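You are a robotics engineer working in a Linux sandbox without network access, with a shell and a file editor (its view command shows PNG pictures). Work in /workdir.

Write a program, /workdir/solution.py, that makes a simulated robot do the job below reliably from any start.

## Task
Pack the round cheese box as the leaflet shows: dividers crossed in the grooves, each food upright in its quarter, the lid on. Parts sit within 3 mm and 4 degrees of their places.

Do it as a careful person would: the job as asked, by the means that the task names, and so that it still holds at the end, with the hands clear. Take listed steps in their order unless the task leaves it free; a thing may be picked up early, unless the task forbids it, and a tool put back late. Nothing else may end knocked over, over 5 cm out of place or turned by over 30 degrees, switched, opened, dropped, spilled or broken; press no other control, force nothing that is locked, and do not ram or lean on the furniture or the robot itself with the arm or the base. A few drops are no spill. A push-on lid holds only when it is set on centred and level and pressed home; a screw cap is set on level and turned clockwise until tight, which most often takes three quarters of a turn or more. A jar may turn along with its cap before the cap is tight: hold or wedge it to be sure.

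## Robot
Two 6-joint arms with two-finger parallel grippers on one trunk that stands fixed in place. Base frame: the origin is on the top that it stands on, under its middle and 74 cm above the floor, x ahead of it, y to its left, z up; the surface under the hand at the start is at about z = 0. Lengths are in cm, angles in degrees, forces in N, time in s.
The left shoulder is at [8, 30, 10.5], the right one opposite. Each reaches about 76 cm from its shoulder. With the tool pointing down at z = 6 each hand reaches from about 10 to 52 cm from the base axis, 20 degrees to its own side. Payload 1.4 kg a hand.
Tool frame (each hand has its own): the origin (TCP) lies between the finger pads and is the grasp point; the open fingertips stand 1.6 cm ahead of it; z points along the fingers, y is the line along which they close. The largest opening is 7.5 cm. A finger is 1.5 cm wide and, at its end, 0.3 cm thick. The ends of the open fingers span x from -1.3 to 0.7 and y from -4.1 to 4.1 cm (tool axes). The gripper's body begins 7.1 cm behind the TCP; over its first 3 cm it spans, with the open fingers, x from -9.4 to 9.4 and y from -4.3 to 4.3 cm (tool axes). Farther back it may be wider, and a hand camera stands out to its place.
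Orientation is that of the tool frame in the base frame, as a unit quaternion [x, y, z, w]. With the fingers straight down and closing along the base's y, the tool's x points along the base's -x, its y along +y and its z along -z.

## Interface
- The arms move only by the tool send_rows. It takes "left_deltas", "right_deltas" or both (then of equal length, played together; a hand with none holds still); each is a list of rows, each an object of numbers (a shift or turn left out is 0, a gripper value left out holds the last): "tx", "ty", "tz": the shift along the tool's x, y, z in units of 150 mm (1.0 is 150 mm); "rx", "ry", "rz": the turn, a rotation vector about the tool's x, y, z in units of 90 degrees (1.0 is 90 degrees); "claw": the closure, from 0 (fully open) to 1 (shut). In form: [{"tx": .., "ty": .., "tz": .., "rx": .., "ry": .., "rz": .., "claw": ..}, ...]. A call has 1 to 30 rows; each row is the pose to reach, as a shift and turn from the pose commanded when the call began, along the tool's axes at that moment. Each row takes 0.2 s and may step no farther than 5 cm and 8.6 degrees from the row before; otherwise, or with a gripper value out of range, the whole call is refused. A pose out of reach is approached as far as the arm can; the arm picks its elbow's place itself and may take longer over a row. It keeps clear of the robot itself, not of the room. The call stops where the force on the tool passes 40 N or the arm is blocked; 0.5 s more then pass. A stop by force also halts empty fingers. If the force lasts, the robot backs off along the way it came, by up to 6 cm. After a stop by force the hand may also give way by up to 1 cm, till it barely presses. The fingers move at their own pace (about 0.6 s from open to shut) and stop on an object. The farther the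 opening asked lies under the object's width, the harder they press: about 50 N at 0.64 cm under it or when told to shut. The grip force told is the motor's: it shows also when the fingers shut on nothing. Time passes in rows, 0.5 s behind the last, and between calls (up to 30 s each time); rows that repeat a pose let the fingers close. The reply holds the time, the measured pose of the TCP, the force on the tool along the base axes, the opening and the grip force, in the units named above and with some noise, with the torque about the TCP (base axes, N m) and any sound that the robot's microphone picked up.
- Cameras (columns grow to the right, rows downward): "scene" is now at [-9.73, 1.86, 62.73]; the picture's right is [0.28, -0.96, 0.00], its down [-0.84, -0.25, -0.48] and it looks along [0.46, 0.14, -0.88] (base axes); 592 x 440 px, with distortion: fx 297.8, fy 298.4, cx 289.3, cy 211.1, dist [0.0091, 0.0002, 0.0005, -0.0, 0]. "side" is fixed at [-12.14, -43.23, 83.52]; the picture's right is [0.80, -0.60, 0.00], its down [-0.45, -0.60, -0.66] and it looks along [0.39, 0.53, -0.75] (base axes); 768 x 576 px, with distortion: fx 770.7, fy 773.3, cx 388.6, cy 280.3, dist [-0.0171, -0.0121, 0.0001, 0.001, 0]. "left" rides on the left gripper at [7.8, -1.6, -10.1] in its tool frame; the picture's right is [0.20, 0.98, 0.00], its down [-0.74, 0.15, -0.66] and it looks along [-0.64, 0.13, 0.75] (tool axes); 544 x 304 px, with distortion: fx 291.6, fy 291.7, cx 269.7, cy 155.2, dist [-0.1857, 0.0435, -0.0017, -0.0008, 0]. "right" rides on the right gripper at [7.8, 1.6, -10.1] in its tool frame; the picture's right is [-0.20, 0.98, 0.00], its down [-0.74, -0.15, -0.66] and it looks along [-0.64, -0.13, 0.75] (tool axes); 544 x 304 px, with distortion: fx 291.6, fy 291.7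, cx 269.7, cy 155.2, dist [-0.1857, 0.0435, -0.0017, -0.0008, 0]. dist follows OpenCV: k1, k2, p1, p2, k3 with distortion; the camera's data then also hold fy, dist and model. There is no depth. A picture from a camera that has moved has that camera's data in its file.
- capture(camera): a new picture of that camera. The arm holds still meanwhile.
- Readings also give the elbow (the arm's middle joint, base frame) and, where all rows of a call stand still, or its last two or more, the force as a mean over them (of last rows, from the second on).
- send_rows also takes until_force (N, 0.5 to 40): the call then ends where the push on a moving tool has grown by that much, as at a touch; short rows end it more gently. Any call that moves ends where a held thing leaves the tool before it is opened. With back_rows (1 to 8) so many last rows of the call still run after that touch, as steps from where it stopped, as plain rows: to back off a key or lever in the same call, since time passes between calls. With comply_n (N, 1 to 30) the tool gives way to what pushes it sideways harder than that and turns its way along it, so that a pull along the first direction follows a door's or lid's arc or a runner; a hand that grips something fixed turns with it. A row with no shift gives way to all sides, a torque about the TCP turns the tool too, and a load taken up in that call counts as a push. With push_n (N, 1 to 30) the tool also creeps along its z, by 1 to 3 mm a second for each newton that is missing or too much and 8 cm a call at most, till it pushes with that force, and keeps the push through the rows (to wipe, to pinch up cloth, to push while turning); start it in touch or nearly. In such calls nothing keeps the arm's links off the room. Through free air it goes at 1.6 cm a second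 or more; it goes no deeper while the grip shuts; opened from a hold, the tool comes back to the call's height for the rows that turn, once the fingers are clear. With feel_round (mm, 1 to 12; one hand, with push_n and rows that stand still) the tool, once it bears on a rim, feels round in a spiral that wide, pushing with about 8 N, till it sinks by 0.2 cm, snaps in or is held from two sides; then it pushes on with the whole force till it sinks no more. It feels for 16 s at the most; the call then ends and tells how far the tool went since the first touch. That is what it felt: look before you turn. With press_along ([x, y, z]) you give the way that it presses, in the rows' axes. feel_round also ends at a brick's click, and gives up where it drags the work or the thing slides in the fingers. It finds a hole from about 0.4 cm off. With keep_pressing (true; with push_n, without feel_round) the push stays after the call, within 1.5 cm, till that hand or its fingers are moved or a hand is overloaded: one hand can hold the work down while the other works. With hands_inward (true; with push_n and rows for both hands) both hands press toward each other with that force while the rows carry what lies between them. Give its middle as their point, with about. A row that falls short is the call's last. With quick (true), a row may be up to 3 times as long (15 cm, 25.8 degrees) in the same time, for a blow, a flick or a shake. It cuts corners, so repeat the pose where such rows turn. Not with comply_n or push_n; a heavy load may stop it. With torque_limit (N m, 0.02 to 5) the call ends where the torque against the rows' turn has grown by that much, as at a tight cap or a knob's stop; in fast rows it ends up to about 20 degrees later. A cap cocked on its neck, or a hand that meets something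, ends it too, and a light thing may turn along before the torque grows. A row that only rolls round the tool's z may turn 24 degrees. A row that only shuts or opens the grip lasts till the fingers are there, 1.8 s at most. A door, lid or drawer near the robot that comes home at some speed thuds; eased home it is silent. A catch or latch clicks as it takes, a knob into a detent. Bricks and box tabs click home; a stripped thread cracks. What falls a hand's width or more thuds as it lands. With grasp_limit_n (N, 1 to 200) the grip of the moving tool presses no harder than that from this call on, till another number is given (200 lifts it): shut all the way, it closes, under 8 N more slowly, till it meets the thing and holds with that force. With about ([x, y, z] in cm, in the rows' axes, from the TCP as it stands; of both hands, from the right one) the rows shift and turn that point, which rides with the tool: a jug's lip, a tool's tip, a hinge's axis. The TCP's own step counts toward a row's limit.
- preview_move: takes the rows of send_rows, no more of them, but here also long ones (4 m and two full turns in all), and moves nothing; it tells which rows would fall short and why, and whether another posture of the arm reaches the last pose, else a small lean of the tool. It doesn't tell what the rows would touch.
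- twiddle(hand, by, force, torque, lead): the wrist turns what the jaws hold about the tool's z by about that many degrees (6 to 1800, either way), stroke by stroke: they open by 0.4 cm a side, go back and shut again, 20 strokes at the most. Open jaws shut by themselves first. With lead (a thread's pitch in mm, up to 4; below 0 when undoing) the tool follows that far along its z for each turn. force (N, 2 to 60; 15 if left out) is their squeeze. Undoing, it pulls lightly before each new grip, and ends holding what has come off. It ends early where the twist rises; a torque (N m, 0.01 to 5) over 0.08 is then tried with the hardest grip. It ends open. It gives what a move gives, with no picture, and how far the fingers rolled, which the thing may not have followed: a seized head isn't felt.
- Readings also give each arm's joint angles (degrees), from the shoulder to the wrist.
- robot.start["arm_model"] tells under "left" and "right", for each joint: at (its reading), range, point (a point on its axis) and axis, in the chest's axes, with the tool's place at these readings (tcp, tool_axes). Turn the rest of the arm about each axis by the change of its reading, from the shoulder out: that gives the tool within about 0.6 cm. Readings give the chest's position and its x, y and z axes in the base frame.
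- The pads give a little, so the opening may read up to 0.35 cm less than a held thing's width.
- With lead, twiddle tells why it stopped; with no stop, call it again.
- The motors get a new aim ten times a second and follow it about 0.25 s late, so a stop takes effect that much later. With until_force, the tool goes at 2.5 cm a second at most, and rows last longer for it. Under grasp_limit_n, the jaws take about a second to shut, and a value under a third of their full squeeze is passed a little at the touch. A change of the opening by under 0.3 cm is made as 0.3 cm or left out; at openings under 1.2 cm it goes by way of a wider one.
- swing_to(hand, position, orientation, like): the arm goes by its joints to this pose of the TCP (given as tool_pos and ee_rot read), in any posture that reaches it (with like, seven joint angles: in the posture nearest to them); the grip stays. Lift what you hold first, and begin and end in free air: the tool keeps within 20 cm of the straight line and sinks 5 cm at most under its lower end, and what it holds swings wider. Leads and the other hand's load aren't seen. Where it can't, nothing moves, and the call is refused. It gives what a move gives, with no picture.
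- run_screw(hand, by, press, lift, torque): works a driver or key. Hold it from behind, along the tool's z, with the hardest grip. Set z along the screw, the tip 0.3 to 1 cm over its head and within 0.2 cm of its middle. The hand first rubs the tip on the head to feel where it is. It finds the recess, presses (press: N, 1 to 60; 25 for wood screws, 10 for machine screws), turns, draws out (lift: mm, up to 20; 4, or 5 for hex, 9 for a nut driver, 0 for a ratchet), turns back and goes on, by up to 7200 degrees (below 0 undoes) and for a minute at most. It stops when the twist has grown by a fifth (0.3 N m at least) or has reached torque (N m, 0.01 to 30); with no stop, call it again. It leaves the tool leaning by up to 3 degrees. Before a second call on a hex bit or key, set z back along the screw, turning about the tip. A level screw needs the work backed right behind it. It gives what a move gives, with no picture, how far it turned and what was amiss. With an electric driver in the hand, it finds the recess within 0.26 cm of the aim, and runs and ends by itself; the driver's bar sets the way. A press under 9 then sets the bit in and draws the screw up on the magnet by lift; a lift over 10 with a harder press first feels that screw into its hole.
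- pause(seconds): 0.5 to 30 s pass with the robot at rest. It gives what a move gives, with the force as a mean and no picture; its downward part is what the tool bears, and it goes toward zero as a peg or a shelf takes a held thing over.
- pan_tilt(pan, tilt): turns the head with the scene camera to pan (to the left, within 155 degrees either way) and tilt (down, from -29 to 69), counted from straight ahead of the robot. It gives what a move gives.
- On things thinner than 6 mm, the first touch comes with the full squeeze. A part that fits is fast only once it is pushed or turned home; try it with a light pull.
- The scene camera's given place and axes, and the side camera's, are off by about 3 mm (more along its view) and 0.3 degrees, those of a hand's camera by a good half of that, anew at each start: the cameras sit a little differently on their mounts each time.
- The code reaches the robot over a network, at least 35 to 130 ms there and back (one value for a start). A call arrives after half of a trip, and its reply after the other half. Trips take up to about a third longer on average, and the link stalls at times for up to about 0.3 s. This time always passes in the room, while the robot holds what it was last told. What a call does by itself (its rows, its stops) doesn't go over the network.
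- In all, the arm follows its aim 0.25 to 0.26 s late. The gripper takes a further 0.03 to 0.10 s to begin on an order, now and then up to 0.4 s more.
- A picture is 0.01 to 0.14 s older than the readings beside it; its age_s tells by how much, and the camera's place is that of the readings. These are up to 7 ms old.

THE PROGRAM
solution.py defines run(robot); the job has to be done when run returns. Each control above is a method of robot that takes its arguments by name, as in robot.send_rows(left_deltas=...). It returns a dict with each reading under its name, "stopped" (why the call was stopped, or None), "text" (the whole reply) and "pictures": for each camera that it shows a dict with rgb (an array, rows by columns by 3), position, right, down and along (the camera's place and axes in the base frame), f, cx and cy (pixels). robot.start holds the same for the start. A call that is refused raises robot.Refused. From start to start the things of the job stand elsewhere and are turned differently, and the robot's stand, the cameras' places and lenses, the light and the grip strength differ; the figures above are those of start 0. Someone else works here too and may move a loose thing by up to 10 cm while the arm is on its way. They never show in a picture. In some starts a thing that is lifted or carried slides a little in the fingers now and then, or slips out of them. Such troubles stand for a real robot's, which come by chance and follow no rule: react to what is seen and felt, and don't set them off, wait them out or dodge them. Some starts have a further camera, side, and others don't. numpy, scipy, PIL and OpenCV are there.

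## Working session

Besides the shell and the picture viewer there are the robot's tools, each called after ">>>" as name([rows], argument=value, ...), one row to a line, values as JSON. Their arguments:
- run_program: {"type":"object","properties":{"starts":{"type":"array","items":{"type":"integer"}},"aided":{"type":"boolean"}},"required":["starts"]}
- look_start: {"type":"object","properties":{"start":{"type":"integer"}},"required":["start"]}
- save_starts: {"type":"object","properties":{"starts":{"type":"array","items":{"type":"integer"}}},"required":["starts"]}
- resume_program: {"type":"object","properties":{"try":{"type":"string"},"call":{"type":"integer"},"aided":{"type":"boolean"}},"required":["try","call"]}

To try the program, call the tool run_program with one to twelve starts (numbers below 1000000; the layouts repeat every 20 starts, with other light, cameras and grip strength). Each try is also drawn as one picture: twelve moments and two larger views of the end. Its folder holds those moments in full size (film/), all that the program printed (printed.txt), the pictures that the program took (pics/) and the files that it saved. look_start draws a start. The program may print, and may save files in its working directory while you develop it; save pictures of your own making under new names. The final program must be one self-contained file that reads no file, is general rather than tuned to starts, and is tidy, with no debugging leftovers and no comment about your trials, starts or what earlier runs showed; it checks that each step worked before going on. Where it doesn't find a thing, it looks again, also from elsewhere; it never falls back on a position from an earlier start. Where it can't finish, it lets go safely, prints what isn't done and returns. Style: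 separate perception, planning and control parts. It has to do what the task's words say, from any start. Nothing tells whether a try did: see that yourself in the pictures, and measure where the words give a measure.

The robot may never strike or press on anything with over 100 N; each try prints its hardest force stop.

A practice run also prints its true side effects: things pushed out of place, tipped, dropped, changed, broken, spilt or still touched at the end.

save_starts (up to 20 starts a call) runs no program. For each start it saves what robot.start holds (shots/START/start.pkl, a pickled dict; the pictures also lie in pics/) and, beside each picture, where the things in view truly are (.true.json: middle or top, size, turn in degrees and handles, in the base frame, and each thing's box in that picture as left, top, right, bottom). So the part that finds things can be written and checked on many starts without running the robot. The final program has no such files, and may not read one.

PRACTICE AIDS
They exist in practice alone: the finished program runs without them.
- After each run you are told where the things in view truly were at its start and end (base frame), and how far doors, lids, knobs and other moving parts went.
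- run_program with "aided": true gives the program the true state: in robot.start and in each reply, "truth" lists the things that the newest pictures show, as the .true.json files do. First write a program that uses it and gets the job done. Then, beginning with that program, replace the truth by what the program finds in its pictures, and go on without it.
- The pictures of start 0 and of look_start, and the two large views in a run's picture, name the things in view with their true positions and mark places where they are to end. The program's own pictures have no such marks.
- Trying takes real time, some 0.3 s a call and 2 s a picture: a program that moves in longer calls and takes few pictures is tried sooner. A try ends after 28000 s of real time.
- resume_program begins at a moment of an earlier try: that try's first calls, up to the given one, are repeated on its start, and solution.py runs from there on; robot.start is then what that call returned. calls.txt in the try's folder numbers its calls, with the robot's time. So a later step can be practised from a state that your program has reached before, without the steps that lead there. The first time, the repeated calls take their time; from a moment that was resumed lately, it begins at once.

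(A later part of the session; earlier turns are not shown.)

```bash
cd /workdir; cat src/p2_perception.py | head -330
```

```text
# ======================================================================================
# Perception: finding a shape in one picture
# ======================================================================================

TONE_MIX = np.array([[0.3, 1, 0], [0.55, -1, 1], [0.15, 0, -1]], np.float32)
GAMMA = 2.4

Fit = namedtuple("Fit", "pose information pull edges_seen edges_found colour")


class View:
    """One picture, with its lens and a mask of the pixels that the robot itself doesn't cover."""

    def __init__(self, camera, picture):
        self.camera, self.read_pose = camera, read_camera(picture)
        self.pose = self.read_pose  # until the belief has corrected it
        self.focal = np.array([picture["f"], picture.get("fy", picture["f"])])
        self.centre = np.array([picture["cx"], picture["cy"]])
        self.distortion = picture.get("dist", np.zeros(5))
        rgb = picture["rgb"].astype(np.float32)
        self.light = cv2.GaussianBlur(((rgb + 14) / 128) ** GAMMA, (0, 0), 0.6)
        tone = np.log(cv2.GaussianBlur(rgb, (0, 0), 0.6) + 20) @ TONE_MIX
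        wood = tone[::4, ::4][(tone[::4, ::4] > (4.2, 0.1, 0.2)).all(-1)]
        self.tone = tone - (np.median(wood, 0) if len(wood) > 200 else np.float32((5.0, 0.2, 0.3)))
        self.burnt = cv2.blur((rgb[..., [1, 0, 1]] > 246).astype(np.float32), (3, 3))
        self.free = np.zeros(rgb.shape[:2], np.uint8)
        self.free[2:-2, 2:-2] = 1

    def project(self, T, points):
        q = apply(T, points)
        depth = np.maximum(q[..., 2], 0.5)
        x, y = q[..., 0] / depth, q[..., 1] / depth
        k1, k2, p1, p2, k3 = self.distortion
        r2 = np.minimum(x * x + y * y, 4)
        k = 1 + r2 * (k1 + r2 * (k2 + r2 * k3))
        return np.stack([x * k + 2 * p1 * x * y + p2 * (r2 + 2 * x * x),
                         y * k + p1 * (r2 + 2 * y * y) + 2 * p2 * x * y], -1) * self.focal + self.centre

    @staticmethod
    def sample(image, pixels, mode=cv2.INTER_LINEAR):
        flat = pixels.reshape(-1, 2).astype(np.float32)
        rows = np.resize(flat, (len(flat) // 1024 + 1, 1024, 2))
        values = cv2.remap(image, rows, None, mode).reshape((-1,) + image.shape[2:])
        return values[:len(flat)].reshape(pixels.shape[:-1] + image.shape[2:])

    def shows(self, pixels):
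        return self.sample(self.free, pixels, cv2.INTER_NEAREST) > 0

    def hide(self, T, points, margin=4):
        """Mask the convex hull of the points, if they lie before the camera."""
        if apply(T, points)[:, 2].min() > 0.5:
            hull = cv2.convexHull(np.round(self.project(T, points)).astype(np.int32))
            cv2.fillConvexPoly(self.free, hull, 0)
            cv2.polylines(self.free, [hull], True, 0, 2 * margin)

    def normals(self, T, edges):
        """Where the edges lie in the picture, and the unit vectors across them."""
        pixels = self.project(T, edges[:, :3])
        along = self.project(T, edges[:, :3] + 0.01 * edges[:, 3:6]) - pixels
        across = self.project(T, edges[:, :3] + 0.01 * edges[:, 6:9]) - pixels
        normal = unit(along[..., ::-1] * (-1, 1))
        return pixels, normal * np.where(dot(normal, across) < 0, -1, 1)[..., None]


def edge_strength(step, change):
    return np.where(change.any(-1), dot(step, change), np.linalg.norm(step, axis=-1))


def mean_seen(values, seen, unseen=0.25):
    """The mean over the last axis, drawn towards a middling value where little is seen."""
    weights = np.where(seen, 1, 0.35)
    return (np.where(seen, values, unseen) * weights).sum(-1) / np.maximum(weights.sum(-1), 1e-6)


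def edge_score(view, T, edges, span, clear=True):
    pixels, normal = view.normals(T, edges)
    step = view.sample(view.tone, pixels + span * normal) - view.sample(view.tone, pixels - span * normal)
    return mean_seen(np.clip(edge_strength(step, edges[:, 9:]) / 0.2, -0.5, 1), view.shows(pixels) & clear)


def colour_match(view, T, patches):
    pixels = view.project(T, patches[:, :3])
    off = (view.sample(view.tone, pixels) - patches[:, 3:6]) / patches[:, 6:]
    off = np.where((off < 0) & (view.sample(view.burnt, pixels) > 0.3), 0, off)
    return np.exp(-dot(off, off) / 4), view.shows(pixels)


def thinned(rows, count):
    return rows[::max(1, round(len(rows) / count))]


def match_edges(view, T, edges, reach):
    """Look across each edge for the nearest clear step of tone; gives pixels, normals and weights."""
    pixels, normal = view.normals(T, edges)
    offsets = np.arange(-reach - 1.5, reach + 1.6, 0.5)
    line = pixels[:, None] + offsets[:, None] * normal[:, None]
    light = sum(view.sample(view.light, line + k * normal[:, None, ::-1] * (-1, 1)) for k in (-1.2, 0, 1.2))
    profile = light / (light.mean(1, keepdims=True) + 1e-4) @ TONE_MIX / GAMMA
    strength = edge_strength(profile[:, 4:] - profile[:, :-4], edges[:, None, 9:])
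    before, at, after, offsets = strength[:, :-2], strength[:, 1:-1], strength[:, 2:], offsets[3:-3]
    peaks = (at >= before) & (at > after) & view.shows(line[:, 3:-3])
    appeal = peaks * np.sqrt(np.maximum(at, 0)) * np.exp(-0.5 * (offsets / reach) ** 2)
    best = np.arange(len(edges)), appeal.argmax(1)
    shift = offsets[best[1]] + 0.25 * (before - after)[best] / np.minimum((before - 2 * at + after)[best], -1e-6)
    weight = np.clip((at[best] - 0.025) / 0.08, 0, 1) * (appeal[best] > 0)
    return pixels + (shift * (weight > 0))[:, None] * normal, normal, weight


class Search:
    """Finds a thing near its expected pose in the camera's frame.

    spread is the covariance of that pose, as a twist in the thing's frame. unblocked tells
    which of some points in that frame no other thing hides.
    """

    def __init__(self, view, thing, expected, spread, unblocked):
        self.view, self.thing, self.unblocked = view, thing, unblocked
        self.expected, self.spread, self.root = expected, spread, np.linalg.cholesky(spread)
        points = thing.edges(invert(expected)[:3, 3])[:, :3]
        pixels = view.project(self.pose_at(np.vstack([np.zeros(6), self.root.T])), points)
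        self.in_view = view.shows(pixels[0])
        self.in_view[self.in_view] = unblocked(points[self.in_view])
        self.blur = np.sqrt(np.median(((pixels[1:] - pixels[0]) ** 2).sum((0, 2))))  # in pixels

    def pose_at(self, x):
        return self.expected @ twist(x)

    def model(self, T):
        eye = invert(T)[:3, 3]
        return [rows[self.unblocked(rows[:, :3])] for rows in (self.thing.edges(eye), self.thing.patches(eye))]

    def rough(self, random):
        """A likely twist, by sampling ever closer round the best poses so far."""
        edges, patches = self.model(self.expected)
        edges, root, blur = thinned(edges, 90), self.root, self.blur
        best, step = np.zeros((1, 6)), 1.4
        while step * blur > 2.5:
            draws = best[random.integers(len(best), size=700)] + step * random.standard_normal((700, 6))
            draws = np.vstack([best, draws])
            T = self.pose_at(draws @ root.T)
            score = (edge_score(self.view, T, edges, np.clip(step * blur / 5, 1.5, 4))
                     + 0.6 * mean_seen(*colour_match(self.view, T, patches)) - 0.004 * dot(draws, draws))
            best, step = draws[np.argsort(-score)[:12]], step * 0.45
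        return root @ best[0]

    def refine(self, x):
        """Fit the edges robustly, starting from the twist x."""
        view, prior = self.view, np.linalg.inv(self.spread)
        for reach in (5, 4, 3, 2, 2):
            edges, patches = self.model(self.pose_at(x))
            edges = edges[view.shows(view.project(self.pose_at(x), edges[:, :3]))]
            if len(edges) < 12:
                return None
            target, normal, weight = match_edges(view, self.pose_at(x), edges, reach)
            nudged = self.pose_at(x) @ twist(np.vstack([np.zeros(6), 1e-3 * np.eye(6)]))
            offsets = dot(view.project(nudged, edges[:, :3]) - target, normal)
            residual, J, step = offsets[0], (offsets[1:] - offsets[0]).T / 1e-3, np.zeros(6)
            for scale in np.geomspace(reach, max(0.6, reach / 5), 8):
                weighted = J.T * weight / (1 + ((residual + J @ step) / scale) ** 2) ** 2 / max(1, scale) ** 2
                step = -np.linalg.solve(weighted @ J + prior, weighted @ residual + prior @ x)
            x, residual = untwist(twist(x) @ twist(step)), residual + J @ step
        match, seen = colour_match(view, self.pose_at(x), patches)
        return Fit(self.pose_at(x), weighted @ J, -weighted @ residual, len(edges),
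                   np.mean(np.minimum(2 * weight, 1) * (np.abs(residual) < 1)),
                   match[seen].mean() if seen.sum() > 2 else np.nan)

    def run(self, random, least_share=0.3):
        """The best fit, or None if too little of the thing is in view to judge."""
        if self.in_view.sum() < 16 or self.in_view.mean() < least_share:
            return None
        unmoved = self.refine(np.zeros(6))
        moved = [self.refine(x) for x in (self.rough(random), self.rough(random)) if x.any()]
        return max(filter(None, [unmoved, *moved]), default=None,
                   key=lambda fit: fit_merit(fit) + 0.04 * (fit is unmoved))


def fit_merit(fit):
    return fit.edges_found + 0.5 * np.nan_to_num(fit.colour, nan=0.4)


def is_sound(fit):
    return fit is not None and fit.edges_found > 0.45 and not fit.colour < 0.3


def scan(view, thing, posture, spots, count):
    """The likeliest of the spots for the thing to rest on, as level poses."""
    world, eye = invert(view.pose), view.pose[:3, 3]
    spots = spots[view.shows(view.project(world, spots + Z))]
    if not len(spots):
        return []
    away = pose(about(Z, heading(spots - eye) - 90), spots)
    typical_eye = np.median(apply(invert(away), eye[None]), 0)
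    shortlist = []
    for turn in pose(about(Z, np.array(posture.yaws))):
        model_eye = apply(invert(turn @ posture.pose), typical_eye)[0]
        T = world @ away @ turn @ posture.pose
        colour = mean_seen(*colour_match(view, T, thing.patches(model_eye)), unseen=0.1)
        keep = np.argsort(-colour)[:3000 // len(posture.yaws)]
        edges = thinned(thing.edges(model_eye), 80)
        span = max(1.6, 0.25 * view.focal[0] / np.linalg.norm(typical_eye))
        shortlist.append((away[keep] @ turn, colour[keep] + edge_score(view, T[keep], edges, span)))
    T, scores = map(np.concatenate, zip(*shortlist))
    T, found = T[np.argsort(-scores)], []
    while len(T) and len(found) < count:
        found.append(T[0])
        apart = np.linalg.norm(T[:, :3, 3] - T[0, :3, 3], axis=1) > 2.5
        T = T[apart | (T[:, :3, 0] @ T[0, :3, 0] < 0.5)]
    return found


def find_trays(view):
    """The trays on the table, and their bare spots as rows of x, y and free radius."""
    cell = 0.5
    x, y = np.meshgrid(np.arange(0, 60, cell), np.arange(-50, 80, cell), indexing="ij")
    pixels = view.project(invert(view.pose), np.stack([x, y, 0 * x + Tray.rim_height], -1))
    tone = view.sample(view.tone, pixels)
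    blue = ((tone[..., 1] < -0.15) & (tone[..., 2] < -0.2) & view.shows(pixels)).astype(np.uint8)
    count, labels = cv2.connectedComponents(cv2.morphologyEx(blue, cv2.MORPH_OPEN, np.ones((2, 2), np.uint8)))
    trays = [Tray(np.c_[x[labels == k], y[labels == k]]) for k in range(1, count) if (labels == k).sum() > 240]
    room = cv2.distanceTransform(blue, cv2.DIST_L2, 5) * cell
    return trays, np.stack([x, y, room], -1)[room > 0]


# ======================================================================================
# Perception: the belief about where everything truly is
# ======================================================================================

NUDGED = np.array([0.5, 0.5, 0, 0, 0, 2])        # how far a resting thing may have been pushed, in level axes
WEDGED = np.array([0.03, 0.03, 0.3, 1, 1, 0.2])  # how far a divider or the lid may stand proud of its seat
SLIPPED = np.array([0.2, 0, 0.6, 0, 5, 0])       # how far a held thing may have slid, in the tool's axes


class Belief:
    """An extended Kalman filter over the things' poses and the errors of the arms and cameras.

    The arms' readings are off by degrees, so each picture of a thing also calibrates the arm
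    that took it. A thing's pose is kept relative to its carrier: the table (None), the box or
    a hand. Methods that take x work on a stack of states, which gives their derivatives.
    """

    PLAY = np.array([0.08, 0.08, 0.1, 0.15, 0.25, 0.25])  # joint errors that change as the arm moves

    def __init__(self, start, linkages):
        self.linkages = linkages
        self.mean, self.cov, self.slots = np.zeros(0), np.zeros((0, 0)), {}
        self.carrier, self.anchor, self.lost, self.dropped = {}, {}, set(), set()
        self.trays = []
        self.reading = {hand: read_tool(start, hand) for hand in HANDS}
        self.opening = {hand: start[hand + "_grip_width"] for hand in HANDS}
        self.head = read_camera(start["pictures"]["scene"])
        self.reset("scene", [0.3, 0.3, 0.5, 0.3, 0.3, 0.3])
        for hand in HANDS:
            self.reset((hand, "offset"), [1, 1, 1.2, 2, 3, 3.5])
            self.reset((hand, "flex"), [0.01, 0.1, 0.15, 0.4, 0.6, 0.3], [0, 0.1, 0.2, 0.6, 1, 0.5])
            self.reset((hand, "play"), self.PLAY)
            self.reset((hand, "shift"), [1, 1, 1])
            self.reset((hand, "mount"), [0.17, 0.17, 0.2, 0.2, 0.2, 0.2])

    @contextmanager
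    def supposing(self):
        """Whatever is changed within this block is undone at its end."""
        saved = {name: copy(value) for name, value in vars(self).items()}
        yield
        vars(self).update(saved)

    def reset(self, key, sigma, mean=0.0):
        if key not in self.slots:
            self.slots[key] = slice(len(self.mean), len(self.mean) + len(sigma))
            self.mean, self.cov = np.pad(self.mean, (0, len(sigma))), np.pad(self.cov, (0, len(sigma)))
        slot = self.slots[key]
        self.mean[slot], self.cov[slot], self.cov[:, slot] = mean, 0, 0
        self.loosen(key, sigma)

    def loosen(self, key, sigma):
        self.cov[self.slots[key], self.slots[key]] += np.diag(np.square(sigma))

    def spread(self, thing, sigma):
        """As a covariance in the thing's frame, errors given in the axes of its hand, or else in level axes."""
        T = self.place(thing)
        if self.carrier[thing] in HANDS:
            frame = invert(T) @ self.tool(self.carrier[thing])
        else:
            frame = invert(T) @ pose(p=thing.middle(T))
        root = untwist(frame @ twist(1e-3 * np.diag(sigma)) @ invert(frame)) / 1e-3
        return root.T @ root

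    def unsettle(self, thing, sigma):
        self.cov[self.slots[thing], self.slots[thing]] += self.spread(thing, sigma)

    def value(self, key, x):
        return (self.mean if x is None else x)[..., self.slots[key]]

    def note_reading(self, hand, reading):
        step = untwist(invert(self.reading[hand]) @ reading)
        kept = np.exp(-(np.linalg.norm(step[:3]) + np.linalg.norm(step[3:]) / 3) / 12)
        slot = self.slots[hand, "play"]
        self.mean[slot] *= kept
        self.cov[slot] *= kept
        self.cov[:, slot] *= kept
        self.loosen((hand, "play"), self.PLAY * np.sqrt(1 - kept ** 2))
        self.reading[hand] = reading

    def tool(self, hand, x=None, reading=None):
        """The true pose of the tool."""
        T = self.reading[hand] if reading is None else reading
        errors = (self.value((hand, "offset"), x) + self.value((hand, "play"), x)
                  + self.value((hand, "flex"), x) * self.linkages[hand].gravity(T))
        return pose(p=self.value((hand, "shift"), x)) @ self.linkages[hand].turned(T, errors)

    def reading_for(self, hand, target, rounds=4):
        """What the arm reads when its tool truly is at the target."""
        reading = target
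        for _ in range(rounds):
            reading = reading @ invert(self.tool(hand, reading=reading)) @ target
        return reading

    def camera(self, name, x=None):
        if name == "scene":
            return self.head @ twist(self.value("scene", x))
        return self.tool(name, x) @ self.linkages[name].mount @ twist(self.value((name, "mount"), x))

    def place(self, item, x=None):
        """The true pose of the table (None), a hand or a thing."""
        if item is None:
            return np.eye(4)
        if item in HANDS:
            return self.tool(item, x)
        return self.place(self.carrier[item], x) @ self.anchor[item] @ twist(self.value(item, x))

    def middle(self, thing):
```

```bash
cd /workdir; sed -n 331,640p src/p2_perception.py; cat dev/x9.py; cat dev/show.sh; cat dev/rp.py
```

```text
        return thing.middle(self.place(thing))

    def relative(self, item, to, x=None):
        return invert(self.place(to, x)) @ self.place(item, x)

    def things(self):
        """The things whose places are known."""
        return [thing for thing, carrier in self.carrier.items() if not {thing, carrier} & self.lost]

    def load(self, hand):
        return next((thing for thing in self.things() if self.carrier[thing] == hand), None)

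    def distance(self, points, ignore=()):
        """From the points to the nearest thing, or to the table."""
        return np.minimum.reduce([points[..., 2] + 0.3] + [thing.distance(apply(invert(self.place(thing)), points))
                                                           for thing in self.things() if thing not in ignore])

    def put(self, thing, T, sigma, carrier=None):
        """Begin anew with the thing at the pose T on its carrier."""
        self.anchor[thing], self.carrier[thing] = T, carrier
        self.reset(thing, sigma)
        self.lost.discard(thing)

    def forget(self, thing):
        """The thing, and so what it carries, has to be searched for."""
        if self.carrier.get(thing) in HANDS:
            self.hand_over(thing, None)
            self.dropped.add(thing)
        self.lost.add(thing)

    def swap(self, a, b):
        for table in (self.slots, self.anchor, self.carrier):
            table[a], table[b] = table[b], table[a]

    def hand_over(self, thing, carrier, sigma=np.zeros(6), turn=np.eye(4)):
        """The thing moves with the carrier from now on; its frame is turned and then trusted to sigma."""
        anchor, J = self.linearise(lambda x: self.relative(thing, carrier, x) @ turn)
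        change = np.eye(len(self.mean))
        change[self.slots[thing]] = J
        self.cov = change @ self.cov @ change.T
        self.carrier[thing], self.anchor[thing], self.mean[self.slots[thing]] = carrier, anchor, 0
        self.unsettle(thing, sigma)

    def linearise(self, function):
        T = function(self.mean + np.vstack([0 * self.mean, 1e-4 * np.eye(len(self.mean))]))
        return T[0], untwist(invert(T[0]) @ T[1:]).T / 1e-4

    def fuse(self, function, measured, information, pull=np.zeros(6), noise=np.zeros((6, 6))):
        """Take in a measurement of the pose function(x), given in information form."""
        before = self.mean
        for _ in range(3):
            T, J = self.linearise(lambda x: invert(measured) @ function(x))
            error = untwist(T) + J @ (before - self.mean)
            gain = self.cov @ J.T @ np.linalg.inv(np.eye(6) + information @ (J @ self.cov @ J.T + noise))
            self.mean = before + gain @ (pull - information @ error)
        self.cov = self.cov - gain @ information @ J @ self.cov
        self.cov = (self.cov + self.cov.T) / 2

    def constrain(self, thing, to, measured, sigma, frame=np.eye(4)):
        """Take in that a frame on the thing has this pose relative to a carrier; sigma may be infinite."""
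        self.fuse(lambda x: self.relative(thing, to, x) @ frame, measured, np.diag(np.array(sigma, float) ** -2))


class Vision:
    """Takes pictures and feeds what they show into the belief."""

    def __init__(self, robot, belief):
        self.robot, self.belief = robot, belief
        self.random = np.random.default_rng(0)
        self.bare = np.zeros((0, 3))
        self.mistaken = []  # things, each with a point at which it only seemed to be

    def capture(self, camera):
        return self.view(camera, self.robot.capture(camera=camera)["pictures"][camera])

    def overview(self):
        """A picture from the head, from which the trays are mapped."""
        view = self.capture("scene")
        self.belief.trays, self.bare = find_trays(view)
        return view

    def spots(self, thing):
        """Where the thing may rest: on the table and its trays or, after a fall, on top of the box."""
        x, y = grid(np.arange(6, 58, 0.6), np.arange(-42, 72, 0.6))
        spots = np.c_[x, y, 0 * x + TRAY_FLOOR / 2]
        for box in self.belief.carrier:
            if isinstance(box, Box) and thing in self.belief.dropped:
                over = np.linalg.norm(spots - self.belief.place(box)[:3, 3], axis=1) < box.radius
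                spots = np.vstack([spots, spots[over] + box.rib_top * Z])
        return spots

    def bare_spots(self, part):
        """Spots on the trays with room for the part to stand."""
        return self.bare[self.bare[:, 2] > part.radius + 0.8] * (1, 1, 0) + TRAY_FLOOR * Z

    def view(self, camera, picture):
        belief, view = self.belief, View(camera, picture)
        if camera in HANDS:
            belief.note_reading(camera, view.read_pose @ invert(belief.linkages[camera].mount))
        else:
            belief.head = view.read_pose
        view.pose = belief.camera(camera)
        world = invert(view.pose)
        for hand in HANDS:
            T = world @ belief.tool(hand)
            for finger in finger_corners(FINGER[:, 0], belief.opening[hand]):
                for sections in zip(finger, finger[1:]):
                    view.hide(T, np.vstack(sections), 5 if hand == camera else 3)
            view.hide(T, PALM)
            centres, radii = belief.linkages[hand].balls(belief.tool(hand))
            shown = radii > (4 if hand == camera else 1)
            for centre, radius in zip(apply(world, centres)[shown], radii[shown]):
                view.hide(pose(p=centre), spokes(12) * radius * 0.9, 1)
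        return view

    def unblocked(self, view, thing, T):
        """A test for points of the thing at the true pose T: does no other thing hide them?"""
        belief, eye = self.belief, view.pose[:3, 3]
        others = [(other, invert(belief.place(other))) for other in belief.things()
                  if other is not thing and not isinstance(other, Leaflet)]

        def test(points):
            clear = np.ones(len(points), bool)
            for other, frame in others:
                start, middle = apply(frame @ T, points), other.height / 2 * Z
                sight, reach = apply(frame, eye[None]) - start, np.hypot(other.radius, other.height / 2)
                nearest = dot(middle - start, unit(sight))[:, None]
                close = np.linalg.norm(start + nearest * unit(sight) - middle, axis=1) < reach
                steps = np.clip(nearest + np.arange(-reach, reach, 0.3), 0.5, np.linalg.norm(sight, axis=1)[:, None])
                rays = start[close, None] + steps[close, :, None] * unit(sight)[close, None]
                clear[close] &= other.distance(rays).min(1) > 0.08
            return clear
        return test

    def noise(self, view, thing, T):
        """Covariance of a fit's error from small faults in the model and the lens, and from a grip's squash."""
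        eye = invert(T)[:3, 3]
        distance = np.linalg.norm(eye)
        bias = 0.01 + 0.15 * distance / view.focal[0] + 0.03 * (self.belief.carrier[thing] in HANDS)
        noise = np.diag([1.5 * bias] * 3 + [np.degrees(bias / thing.radius)] * 3) ** 2
        noise[:3, :3] += np.outer(eye, eye) * (bias / thing.radius) ** 2
        return noise

    def search(self, view, thing, doubt=np.zeros(6)):
        belief = self.belief
        expected, J = belief.linearise(lambda x: invert(belief.camera(view.camera, x)) @ belief.place(thing, x))
        spread = J @ belief.cov @ J.T + self.noise(view, thing, expected) + belief.spread(thing, doubt)
        return Search(view, thing, expected, spread, self.unblocked(view, thing, belief.place(thing)))

    def observe(self, view, thing, doubt=np.zeros(6)):
        """Update the belief from the picture. True: seen; False: not there; None: out of view.

        doubt is how far the thing may have shifted unnoticed; it counts only if the picture says so.
        """
        belief, search = self.belief, self.search(view, thing, doubt)
        if belief.carrier[thing] in HANDS:
            fit = search.run(self.random, 0)
        else:
            in_passing = not doubt.any() and search.blur > 5
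            fit = search.run(self.random, 0.75 if in_passing else min(0.3, search.blur / 40))
        if fit is None:
            return None
        off = untwist(invert(search.expected) @ fit.pose)

        def surprise(spread):
            return off @ np.linalg.solve(np.eye(6) + fit.information @ spread, fit.information @ off)

        if not is_sound(fit) or surprise(search.spread) > 40:
            return False
        if surprise(search.spread - belief.spread(thing, doubt)) > surprise(search.spread) + 10:
            belief.unsettle(thing, doubt)
        belief.fuse(lambda x: invert(belief.camera(view.camera, x)) @ belief.place(thing, x),
                    fit.pose, fit.information, fit.pull, self.noise(view, thing, fit.pose))
        view.pose = belief.camera(view.camera)
        return True

    def assume(self, thing, T):
        """Believe that the thing stands level on the ground, at about the pose T."""
        belief = self.belief
        if not isinstance(thing, Part):
            z, z_sigma = 0, 0.02
        elif any(tray.inset(T[None, :3, 3])[0] > 1 for tray in belief.trays):
            z, z_sigma = TRAY_FLOOR, 0.03
        else:
            z, z_sigma = TRAY_FLOOR / 2, TRAY_FLOOR / 2
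        yaw, yaw_sigma = heading(T[:, 0]), 4 if thing.symmetry else 0.01
        if isinstance(thing, Box):
            yaw = heading(belief.place(thing)[:, 0]) if thing in belief.carrier else -90
        belief.put(thing, pose(about(Z, yaw), (*T[:2, 3], z)), [0.6, 0.6, z_sigma, 0.1, 0.1, yaw_sigma])

    def discover(self, view, thing):
        """Look for the thing standing wherever no known thing does; False if it isn't there."""
        belief, options = self.belief, []
        for T in scan(view, thing, thing.postures()[0], self.spots(thing), 5):
            if belief.distance(thing.middle(T)[None], [thing])[0] > 0.3 * thing.height:
                with belief.supposing():
                    self.assume(thing, T)
                    fit = self.search(view, thing).run(self.random)
                if is_sound(fit):
                    options.append(fit)
        if options:
            self.assume(thing, view.pose @ max(options, key=fit_merit).pose)
            if not self.observe(view, thing, NUDGED / 10):
                belief.forget(thing)
        return thing in belief.things()

    def agreement(self, views, part, T, moves, blur):
        """How well the pictures, and the room that there is, agree with the part being at T after each of the moves."""
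        scores = []
        for view in views:
            seen_at, unblocked = invert(view.pose) @ T, self.unblocked(view, part, T)
            eye = invert(seen_at)[:3, 3]
            edges, patches = thinned(part.edges(eye), 50), part.patches(eye)
            span = np.clip(blur * view.focal[0] / np.linalg.norm(eye), 1.5, 8)
            match, seen = colour_match(view, seen_at @ moves, patches)
            scores.append(edge_score(view, seen_at @ moves, edges, span, unblocked(edges[:, :3]))
                          + mean_seen(match, seen & unblocked(patches[:, :3])))
        room = self.belief.distance(apply(T @ moves, part.hull()), [part]).min(-1)
        return np.mean(scores, 0) + 0.5 * np.minimum(room + 0.1, 0)

    def odds(self, part, T):
        """What speaks for a place besides the pictures. A part that has toppled points away from where it was."""
        way = (part.middle(T) - self.belief.middle(part)) * (1, 1, 0)
        errors = sum(other is part and np.linalg.norm(point - part.middle(T)) < 3 for other, point in self.mistaken)
        return 0.03 * dot(unit(way) + Z, T[:3, 2]) - 0.008 * np.linalg.norm(way) - 0.25 * errors

    def without_twins(self, view, part):
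        """The view, with the known parts of this kind masked."""
        view = copy(view)
        view.free = view.free.copy()
        for other in self.belief.things():
            if type(other) is type(part) and other is not part:
                view.hide(invert(view.pose) @ self.belief.place(other), other.hull(), 1)
        return view

    def try_out(self, view, part, T):
        """Believe that the part is at about T, and test that in the picture."""
        if isinstance(part, Food) and tilt_of(T) < 8 and T[2, 3] < 1:
            self.assume(part, T)
        else:
            self.belief.put(part, T, 0.3 * part.wobble())
        return self.observe(view, part, NUDGED / 10)

    def locate(self, views, part, spots):
        """Look near the spots for a part that may lie or lean in any way; False if the last picture denies it."""
        middle, last = pose(p=part.height / 2 * Z), views[-1]
        views = [self.without_twins(view, part) for view in views]
        options = [(0, T @ posture.pose) for view in views for posture in part.postures()
                   for T in scan(view, part, posture, spots, max(2, 6 // len(views)))]
        for step, kept in ((0.0, 16), (1.0, 12), (0.7, 8), (0.5, 6), (0.35, 4), (0.22, 3), (0.14, 2), (0.08, 1)):
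            for k, (_, T) in enumerate(options):
                draws = np.vstack([np.zeros(6), self.random.standard_normal((250 if step else 0, 6))])
                moves = middle @ twist(step * draws * part.wobble()) @ invert(middle)
                scores = self.agreement(views, part, T, moves, step / 2 or 0.6)
                options[k] = scores.max() + self.odds(part, T), T @ moves[scores.argmax()]
            options = sorted(options, key=lambda option: -option[0])[:kept]
        for _, T in options:
            with self.belief.supposing():
                seen = self.try_out(last, part, T)
            if seen:
                self.try_out(last, part, T)
                return True
        return False

    def notch_height(self, view, divider):
        """Positive if the picture shows a gap in the divider's upper half, negative for the lower."""
        T = invert(view.pose) @ self.belief.place(divider)
        x, z = np.meshgrid(np.r_[-1.4, 1.4, np.arange(-0.4, 0.5, 0.1)], (0.6, 1.1, 1.6, 2.8, 3.3, 3.8))
        pixels = view.project(T, np.stack([x, 0 * x, z], -1))
        tone = view.sample(view.tone, pixels)
        gap = np.linalg.norm(tone[:, 2:] - tone[:, :2].mean(1, keepdims=True), axis=-1)
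        squareness = abs(unit(invert(T)[:3, 3])[1]) * view.shows(pixels).all()
        return (gap[3:].mean(0).max() - gap[:3].mean(0).max()) * squareness

    def tell_dividers_apart(self, view, up, down):
        if self.notch_height(view, up) < self.notch_height(view, down):
            self.belief.swap(up, down)

    def find_notch(self, views, divider):
        """Turn a divider's frame end over end, if its notch is on the other edge."""
        if (sum(self.notch_height(view, divider) for view in views) > 0) != divider.notch_up:
            self.belief.hand_over(divider, None, turn=pose(about(Y, 180), divider.height * Z))

    def find_grooves(self, view, box):
        """Turn the box's frame, by less than 45 degrees, so that its x runs through a pair of grooves."""
        belief = self.belief
        T = invert(view.pose) @ belief.place(box)
        options = []
        for yaw in np.arange(-45, 45, 0.5):
            turned = T @ pose(about(Z, yaw))
            edges = box.groove_edges(invert(turned)[:3, 3])
            pixels, normal = view.normals(turned, edges)
            step = view.sample(view.tone, pixels + 1.5 * normal) - view.sample(view.tone, pixels - 1.5 * normal)
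            options.append(((np.clip(edge_strength(step, edges[:, 9:]), -0.3, 0.3) * view.shows(pixels)).sum(), yaw))
        support, yaw = max(options)
        if support > np.median(options, 0)[0] + 4:
            belief.hand_over(box, None, [0.05, 0.05, 0, 0, 0, 1], pose(about(Z, yaw)))
            box.grooves_known = True


# sabotage: drop parts at random moments of lifting or carrying
WHO='dividers'
_fo=Arm.follow
def _fo2(self,aims,**o):
    J=_Dev.job;B=self.belief;part=B.load(self.hand)
    if not hasattr(J,'_todo'):
        J._rnd=r=np.random.default_rng(int(abs(B.reading['left'][0,3])*1000))
        L={'dividers':J.dividers,'foods':J.foods+[J.lid],'all':J.parts}[WHO]
        J._todo={p:(r.choice([0,0,1,1,1,2]),r.uniform(.25,1)) for p in L};J._cnt={}
    if part in J._todo and len(aims)>2:
        k=J._cnt[part]=J._cnt.get(part,-1)+1
        if k>=J._todo[part][0]:
            n=max(1,int(len(aims)*J._todo.pop(part)[1]))
            _fo(self,aims[:n]);_L('SABOTAGE',_sn(part),k,n,len(aims),_v(B.middle(part)))
            self.open(self.span+.7);self.send(self.aim[None]);self.send(np.array([self.aim]*4),0)
            raise Setback('the held thing left the tool (sabotage)')
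    return _fo(self,aims,**o)
Arm.follow=_fo2
_pk=Job.pack
class _End(Exception): pass
def _pk2(self,part):
    if WHO=='dividers' and part in self.foods: raise _End
    return _pk(self,part)
Job.pack=_pk2
#!/bin/bash
# show.sh run from-pattern [lines]
grep -v "^(" /workdir/runs/$1/dev.txt | grep -v "> slide\|> open\|> travel\|> close\|^  File\|^    [a-z_ ].*self\.\|~~" | awk "/$2/{p=1} p" | cut -c1-185 | head -${3:-100}
"state(run, call): job (with the CURRENT code's classes) just before that call, and the log"
import pickle,os,numpy as np,sol
class Stop(BaseException): pass
def _raw(run,upto):
    log=pickle.load(open(f'/workdir/runs/{run}/log.pkl','rb'))
    src=open(f'/workdir/runs/{run}/solution.py').read();code=src.split('# ---------------- dev harness')[0]
    ns={'_L':lambda *a:0,'_sn':lambda t:t.name,'_v':lambda *a:'','_Dev':type('D',(),{'log':log})};exec(code,ns)
    if "open('log.pkl','wb'))" in src: exec(src.split("open('log.pkl','wb'))")[1],ns)
    class R:
        start=log[0][2];i=0
        class Refused(Exception): pass
        def __getattr__(s,n):
            def g(**k):
                if R.i+1>=upto or R.i+1>=len(log): raise Stop
                R.i+=1;assert log[R.i][0]==n,(R.i,n,log[R.i][0]);return log[R.i][2]
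            return g
    ns['print']=lambda *a:0
    job=ns['_Dev'].job=ns['Job'](R())
    try: job.run()
    except Stop: pass
    return job,log
def state(run,call):
    fn=f'/tmp/st_{run}_{call}.pkl'
    if not os.path.exists(fn):
        job,log=_raw(run,call)
        for o in [job,job.belief,job.vision,job.planner,job.box,job.leaflet,*job.parts,*job.arms.values(),*job.belief.linkages.values(),*getattr(job.belief,"trays",[])]:
            o.__class__=getattr(sol,type(o).__name__)
            if hasattr(o,'robot'): o.robot=None
        pickle.dump((job,log[call][2]),open(fn,'wb'))
    job,o=pickle.load(open(fn,'rb'))
    for old,new in zip(job.parts,sol.leaflet_steps()): vars(old).update(vars(new))
    return job,o
def draw(view,B,V,thing,rgb,name=None,im=None):
    import cv2
    im=cv2.resize(rgb[...,::-1],None,fx=1.5,fy=1.5,interpolation=cv2.INTER_CUBIC) if im is None else im
    e=V.search(view,thing);q=view.project(e.expected,e.model(e.expected)[0][:,:3])
    for a in q[view.shows(q)]: cv2.circle(im,tuple(np.round((a+.5)*1.5-.5).astype(int)),1,(255,0,255),-1)
    if name: cv2.imwrite(name,im)
    return im
```

```bash
cd /workdir/dev; ls ../runs | tail -12; ./show.sh 020_start109 SABOTAGE 60 | grep -v "obs box\|2 rows"
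```

```text
019_start121
019_start122
019_start123
019_start124
019_start140
019_start149
020_start102
020_start104
020_start105
020_start108
020_start109
020_start110
   SABOTAGE A 0 3 9 [40.07 -18.70 4.26]
   #33 t87 r 1 rows   rd [39.30 -21.55 6.20]y79.2 p22.0 r1.3 F [-0 -0 -1] w 1.11 0.1  
   #34 t89 r 4 rows  1.0 rd [39.34 -21.54 6.32]y79.2 p22.0 r1.3 F [-1 0 0] w 0.27 50.3  
   SETBACK the held thing left the tool (sabotage)
> work
 > withdraw
   #35 t91 r 8 rows   rd [39.27 -21.66 12.35]y79.2 p22.0 r1.3 F [-2 1 -2] w 0.27 50.4  
 > pack A
  PIC 11 right #36
    obs A ok n43 q0.57 cnan off [-0.07 0.13 -0.39] [0.1 1.1 -0.2] est [28.80 12.92 10.62] tilt0.5 yaw-179.1 err [0.63 -0.09 2.02] tilt1
  PIC 12 scene #37
    obs A ok n117 q0.86 c0.97 off [0.54 0.48 -1.36] [0.0 2.9 0.1] est [28.29 12.88 8.92] tilt3.0 yaw-179.0 err [0.11 -0.12 0.31] tilt1
  > pass_on A
   SETBACK the divider with its notch up can't be brought to its place
> work
 > withdraw
   #38 t94 r 3 rows   rd [39.24 -21.69 14.54]y79.2 p22.0 r1.3 F [-2 0 -1] w 0.27 50.6  
 > pack A
  PIC 13 right #39
    obs A ok n48 q0.55 c0.97 off [0.19 -0.13 -0.44] [-0.3 -2.2 0.2] est [28.37 12.88 10.85] tilt1.5 yaw-179.0 err [0.10 -0.13 0.04] tilt1
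  PIC 14 scene #40
    obs A ok n116 q0.83 c0.95 off [-0.03 -0.17 0.04] [-0.1 -0.3 -0.0] est [28.39 12.89 10.92] tilt1.3 yaw-179.0 err [0.11 -0.13 0.12] tilt1
  > pass_on A
   SETBACK the divider with its notch up can't be brought to its place
> work
 > withdraw
 > pack A
  PIC 15 right #41
    obs A ok n47 q0.64 c0.98 off [0.38 -0.12 -0.14] [-0.4 -2.8 0.0] est [28.38 12.91 10.88] tilt1.0 yaw-179.1 err [0.10 -0.09 0.06] tilt1
  PIC 16 scene #42
    obs A ok n118 q0.85 c0.96 off [-0.02 -0.14 -0.01] [-0.2 0.0 -0.0] est [28.38 12.92 10.91] tilt0.9 yaw-179.1 err [0.11 -0.09 0.10] tilt1
  > pass_on A
   SETBACK the divider with its notch up can't be brought to its place
> work
 > withdraw
 > pack A
  PIC 17 right #43
    obs A ok n47 q0.63 c0.96 off [0.34 -0.08 -0.04] [-0.2 -2.8 -0.0] est [28.38 12.93 10.88] tilt0.8 yaw-179.2 err [0.10 -0.07 0.06] tilt1
  PIC 18 scene #44
    obs A ok n119 q0.85 c0.97 off [-0.02 -0.12 0.00] [-0.1 0.2 -0.0] est [28.38 12.94 10.90] tilt0.8 yaw-179.2 err [0.11 -0.07 0.08] tilt1
  > pass_on A
   SETBACK the divider with its notch up can't be brought to its place
> work
 > withdraw
 > pack A
  PIC 19 right #45
    obs A ok n47 q0.65 c0.97 off [0.25 -0.05 -0.04] [-0.2 -1.8 -0.0] est [28.38 12.95 10.88] tilt0.7 yaw-179.2 err [0.10 -0.05 0.07] tilt1
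  PIC 20 scene #46
    obs A ok n119 q0.88 c0.96 off [-0.03 -0.13 -0.02] [-0.2 0.1 -0.1] est [28.38 12.95 10.90] tilt0.7 yaw-179.2 err [0.11 -0.05 0.08] tilt1
  > pass_on A
   SETBACK the divider with its notch up can't be brought to its place
> work
 > withdraw
 > pack A
  PIC 21 right #47
    obs A ok n47 q0.65 c0.94 off [0.22 -0.04 -0.03] [-0.1 -1.6 0.0] est [28.38 12.96 10.89] tilt0.7 yaw-179.3 err [0.10 -0.04 0.07] tilt1
  PIC 22 scene #48
    obs A ok n119 q0.85 c0.96 off [-0.04 -0.14 -0.05] [-0.2 0.3 -0.1] est [28.38 12.96 10.90] tilt0.7 yaw-179.3 err [0.11 -0.04 0.08] tilt1
  > pass_on A
```

```bash
cd /workdir/dev; ./show.sh 020_start105 SABOTAGE 400 | grep -v "obs \|2 rows" | head -90
```

```text
     SABOTAGE A 1 15 19 [35.81 7.47 10.85]
     #38 t99 r 1 rows   rd [34.27 4.94 13.45]y80.5 p17.2 r-1.9 F [-2 -2 -1] w 1.12 0.1  
     #39 t100 r 4 rows  1.0 rd [34.33 4.97 13.37]y80.7 p17.2 r-2.2 F [2 2 2] w 0.0 27.6  
     SETBACK the held thing left the tool (sabotage)
> work
 > withdraw
 > survey
   #40 t106 r 24 rows   rd [29.24 -30.47 30.60]y-2.8 p53.1 r1.5 F [0 0 2] w 0.0 28.2  
  PIC 13 scene #41
    LOCATE A [30.96 8.84 7.44][-0.97 -0.15 0.21] est [1.66 -2.80 7.45] tilt78.0 yaw17.7 err [-0.66 -5.16 -3.45] tilt1
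 > pack A
  > pick A
   > examine A
    PIC 14 scene #42
     #43 t115 l 23 rows  0.0 rd [34.65 48.03 16.28]y1.3 p16.7 r0.6 F [-2 -2 -2] w 7.5 0.1  
    PIC 15 left #45
     #46 t126 l 24 rows  0.0 rd [24.67 6.30 17.03]y9.3 p14.0 r-1.4 F [-0 2 -0] w 7.5 0.0  
    PIC 16 left #47
     #48 t129 l 8 rows  0.0 rd [22.94 9.04 19.09]y-15.3 p15.0 r-1.9 F [-1 -1 2] w 7.5 0.1  
    PIC 17 left #49
     #50 t133 l 13 rows  0.0 rd [26.55 14.36 18.89]y-65.6 p18.0 r-0.7 F [-0 -0 -0] w 7.5 0.1  
    PIC 18 left #51
      LOCATE A [33.89 8.38 3.50][-0.97 0.23 0.08] est [1.60 0.16 3.51] tilt85.5 yaw-1.8 err [-0.73 -2.20 -7.38] tilt1
     #52 t141 l 13 rows  0.0 rd [25.68 9.21 12.55]y-18.0 p25.2 r-1.6 F [1 0 1] w 7.5 0.1  
    PIC 19 left #53
    #54 t147 l 23 rows   rd [35.02 49.09 14.89]y47.0 p22.8 r-1.0 F [-5 -3 -3] w 7.5 0.1  
    #55 t152 l 23 rows   rd [-6.69 68.22 15.34]y107.5 p21.5 r-1.4 F [1 -1 -1] w 7.5 0.1  
   > take A right [2.47 1.03 2.20]y140.0 p0.0 r90.0  4.750142739655407
     #56 t158 r 25 rows  0.0 rd [32.99 7.02 11.38]y73.6 p24.0 r3.4 F [-0 -1 1] w 7.5 0.1  
    PIC 20 right #57
     #58 t160 r 3 rows  0.1466666666666666 rd [32.45 6.85 9.61]y73.5 p22.5 r4.1 F [1 1 1] w 6.38 0.1  
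    PIC 21 right #59
    > settle [33.79 6.38 8.97]y74.7 p19.9 r4.8 0.25
      settled [-0.05 -0.12 -0.20] [-0.2 0.2 -0.1]
     #60 t162 r 8 rows   rd [32.21 7.20 6.16]y73.6 p22.8 r4.1 F [0 -1 1] w 6.38 0.1  
    > settle [33.52 6.45 5.41]y74.7 p19.9 r4.8 0.13
      settled [0.04 -0.00 -0.05] [-0.0 0.2 0.2]
     #62 t167 r 7 rows {'grasp_limit_n': 12} 1.0 rd [32.32 7.07 6.16]y73.2 p22.5 r3.9 F [-0 0 0] w 4.32 14.7  
     #63 t168 r 1 rows   rd [32.32 7.07 6.16]y73.2 p22.5 r3.9 F [1 0 0] w 4.32 14.4  
   #64 t170 r 9 rows   rd [32.14 6.71 14.02]y73.3 p22.6 r3.8 F [-2 -3 -1] w 4.32 14.9  
  PIC 22 right #65
  PIC 23 scene #66
  > pass_on A
    #67 t177 r 25 rows   rd [39.16 11.96 14.61]y-36.1 p22.8 r71.7 F [1 3 0] w 4.32 14.9  
   PIC 24 right #68
   > take A left [2.79 0.00 3.85]y0.0 p15.0 r0.0  7
     #69 t182 l 20 rows  0.0 rd [37.33 54.89 17.12]y56.5 p21.9 r-20.4 F [3 4 3] w 7.5 0.1  
     #70 t187 l 19 rows  0.0 rd [42.49 16.30 19.91]y11.0 p18.3 r-36.3 F [1 -0 -0] w 7.5 0.1  
    PIC 25 left #71
     #72 t188 l 3 rows  0.6799999999999999 rd [42.87 16.77 18.66]y12.1 p17.8 r-40.3 F [2 0 2] w 2.42 0.1  
    PIC 26 left #73
    > settle [43.37 17.15 18.45]y12.8 p16.9 r-39.4 0.25
      settled [0.02 0.16 -0.00] [-0.6 0.3 0.1]
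     #74 t192 l 13 rows   rd [44.88 13.64 14.16]y12.2 p18.2 r-41.1 F [0 1 1] w 2.42 0.1  
    > settle [45.48 14.19 13.82]y12.8 p16.9 r-39.4 0.13
      settled [-0.06 0.00 0.08] [0.1 -0.2 0.2]
     #75 t194 l 7 rows {'grasp_limit_n': 40} 1.0 rd [44.83 13.57 14.00]y12.4 p17.5 r-41.0 F [0 -0 1] w 0.33 35.2  
     #76 t195 l 1 rows   rd [44.83 13.56 14.00]y12.4 p17.5 r-41.0 F [1 -1 0] w 0.33 34.9  
   > back_off
     #78 t198 r 8 rows   rd [34.67 7.20 16.95]y-36.3 p22.8 r71.9 F [2 3 0] w 5.71 0.1  
   #79 t203 r 21 rows   rd [29.45 -30.59 30.88]y-3.5 p52.9 r2.4 F [0 0 -2] w 5.71 0.1  
  PIC 27 left #80
  PIC 28 scene #81
  > place_divider A [0.00 0.00 0.00]y180.0 p0.0 r180.0
   > carry A [34.01 9.98 0.49]y79.9 p-0.0 r179.9 box
     #82 t210 l 27 rows   rd [32.85 6.38 11.93]y-101.1 p16.8 r-0.1 F [4 -2 1] w 0.33 35.0  
    PIC 29 left #83
   PIC 30 scene #84
   > witness A
    PIC 31 scene #85
   > enter A [0.00 0.00 0.00]y180.0 p0.0 r180.0 scene
    PIC 32 scene #86
    > line_up A [0.00 0.00 0.00]y180.0 p0.0 r180.0 scene
      #87 t213 l 5 rows   rd [32.69 6.15 9.08]y-100.7 p16.2 r0.0 F [-0 0 1] w 0.33 35.1  
     PIC 33 left #88
     PIC 34 scene #89
     > settle [33.53 7.29 9.08]y-100.2 p14.2 r-0.0 0.07
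       settled [-0.00 -0.00 0.01] [0.1 -0.1 -0.2]
     #92 t218 l 7 rows   rd [32.70 6.31 7.54]y-100.9 p16.3 r-0.0 F [1 0 1] w 0.33 34.3  
    PIC 35 left #93
    PIC 36 scene #94
   > push [33.53 7.29 4.27]y-100.2 p14.1 r-0.0 5
    #95 t223 l 13 rows {'until_force': 16}  rd [32.62 6.30 4.22]y-101.1 p16.2 r0.2 F [4 -3 8] w 0.33 34.7  
   PIC 37 left #96
   > let_go A box
     #98 t227 l 7 rows   rd [32.74 6.49 8.38]y-100.9 p16.0 r0.1 F [-0 -0 -1] w 2.43 0.2  
   > confirm left A
    PIC 38 left #100
 PACKED A [0.00 -0.00 0.00] est [-0.00 0.00 2.70] tilt0.0 yaw-0.0 err [0.10 0.01 -0.00] tilt0
 > pack B
```

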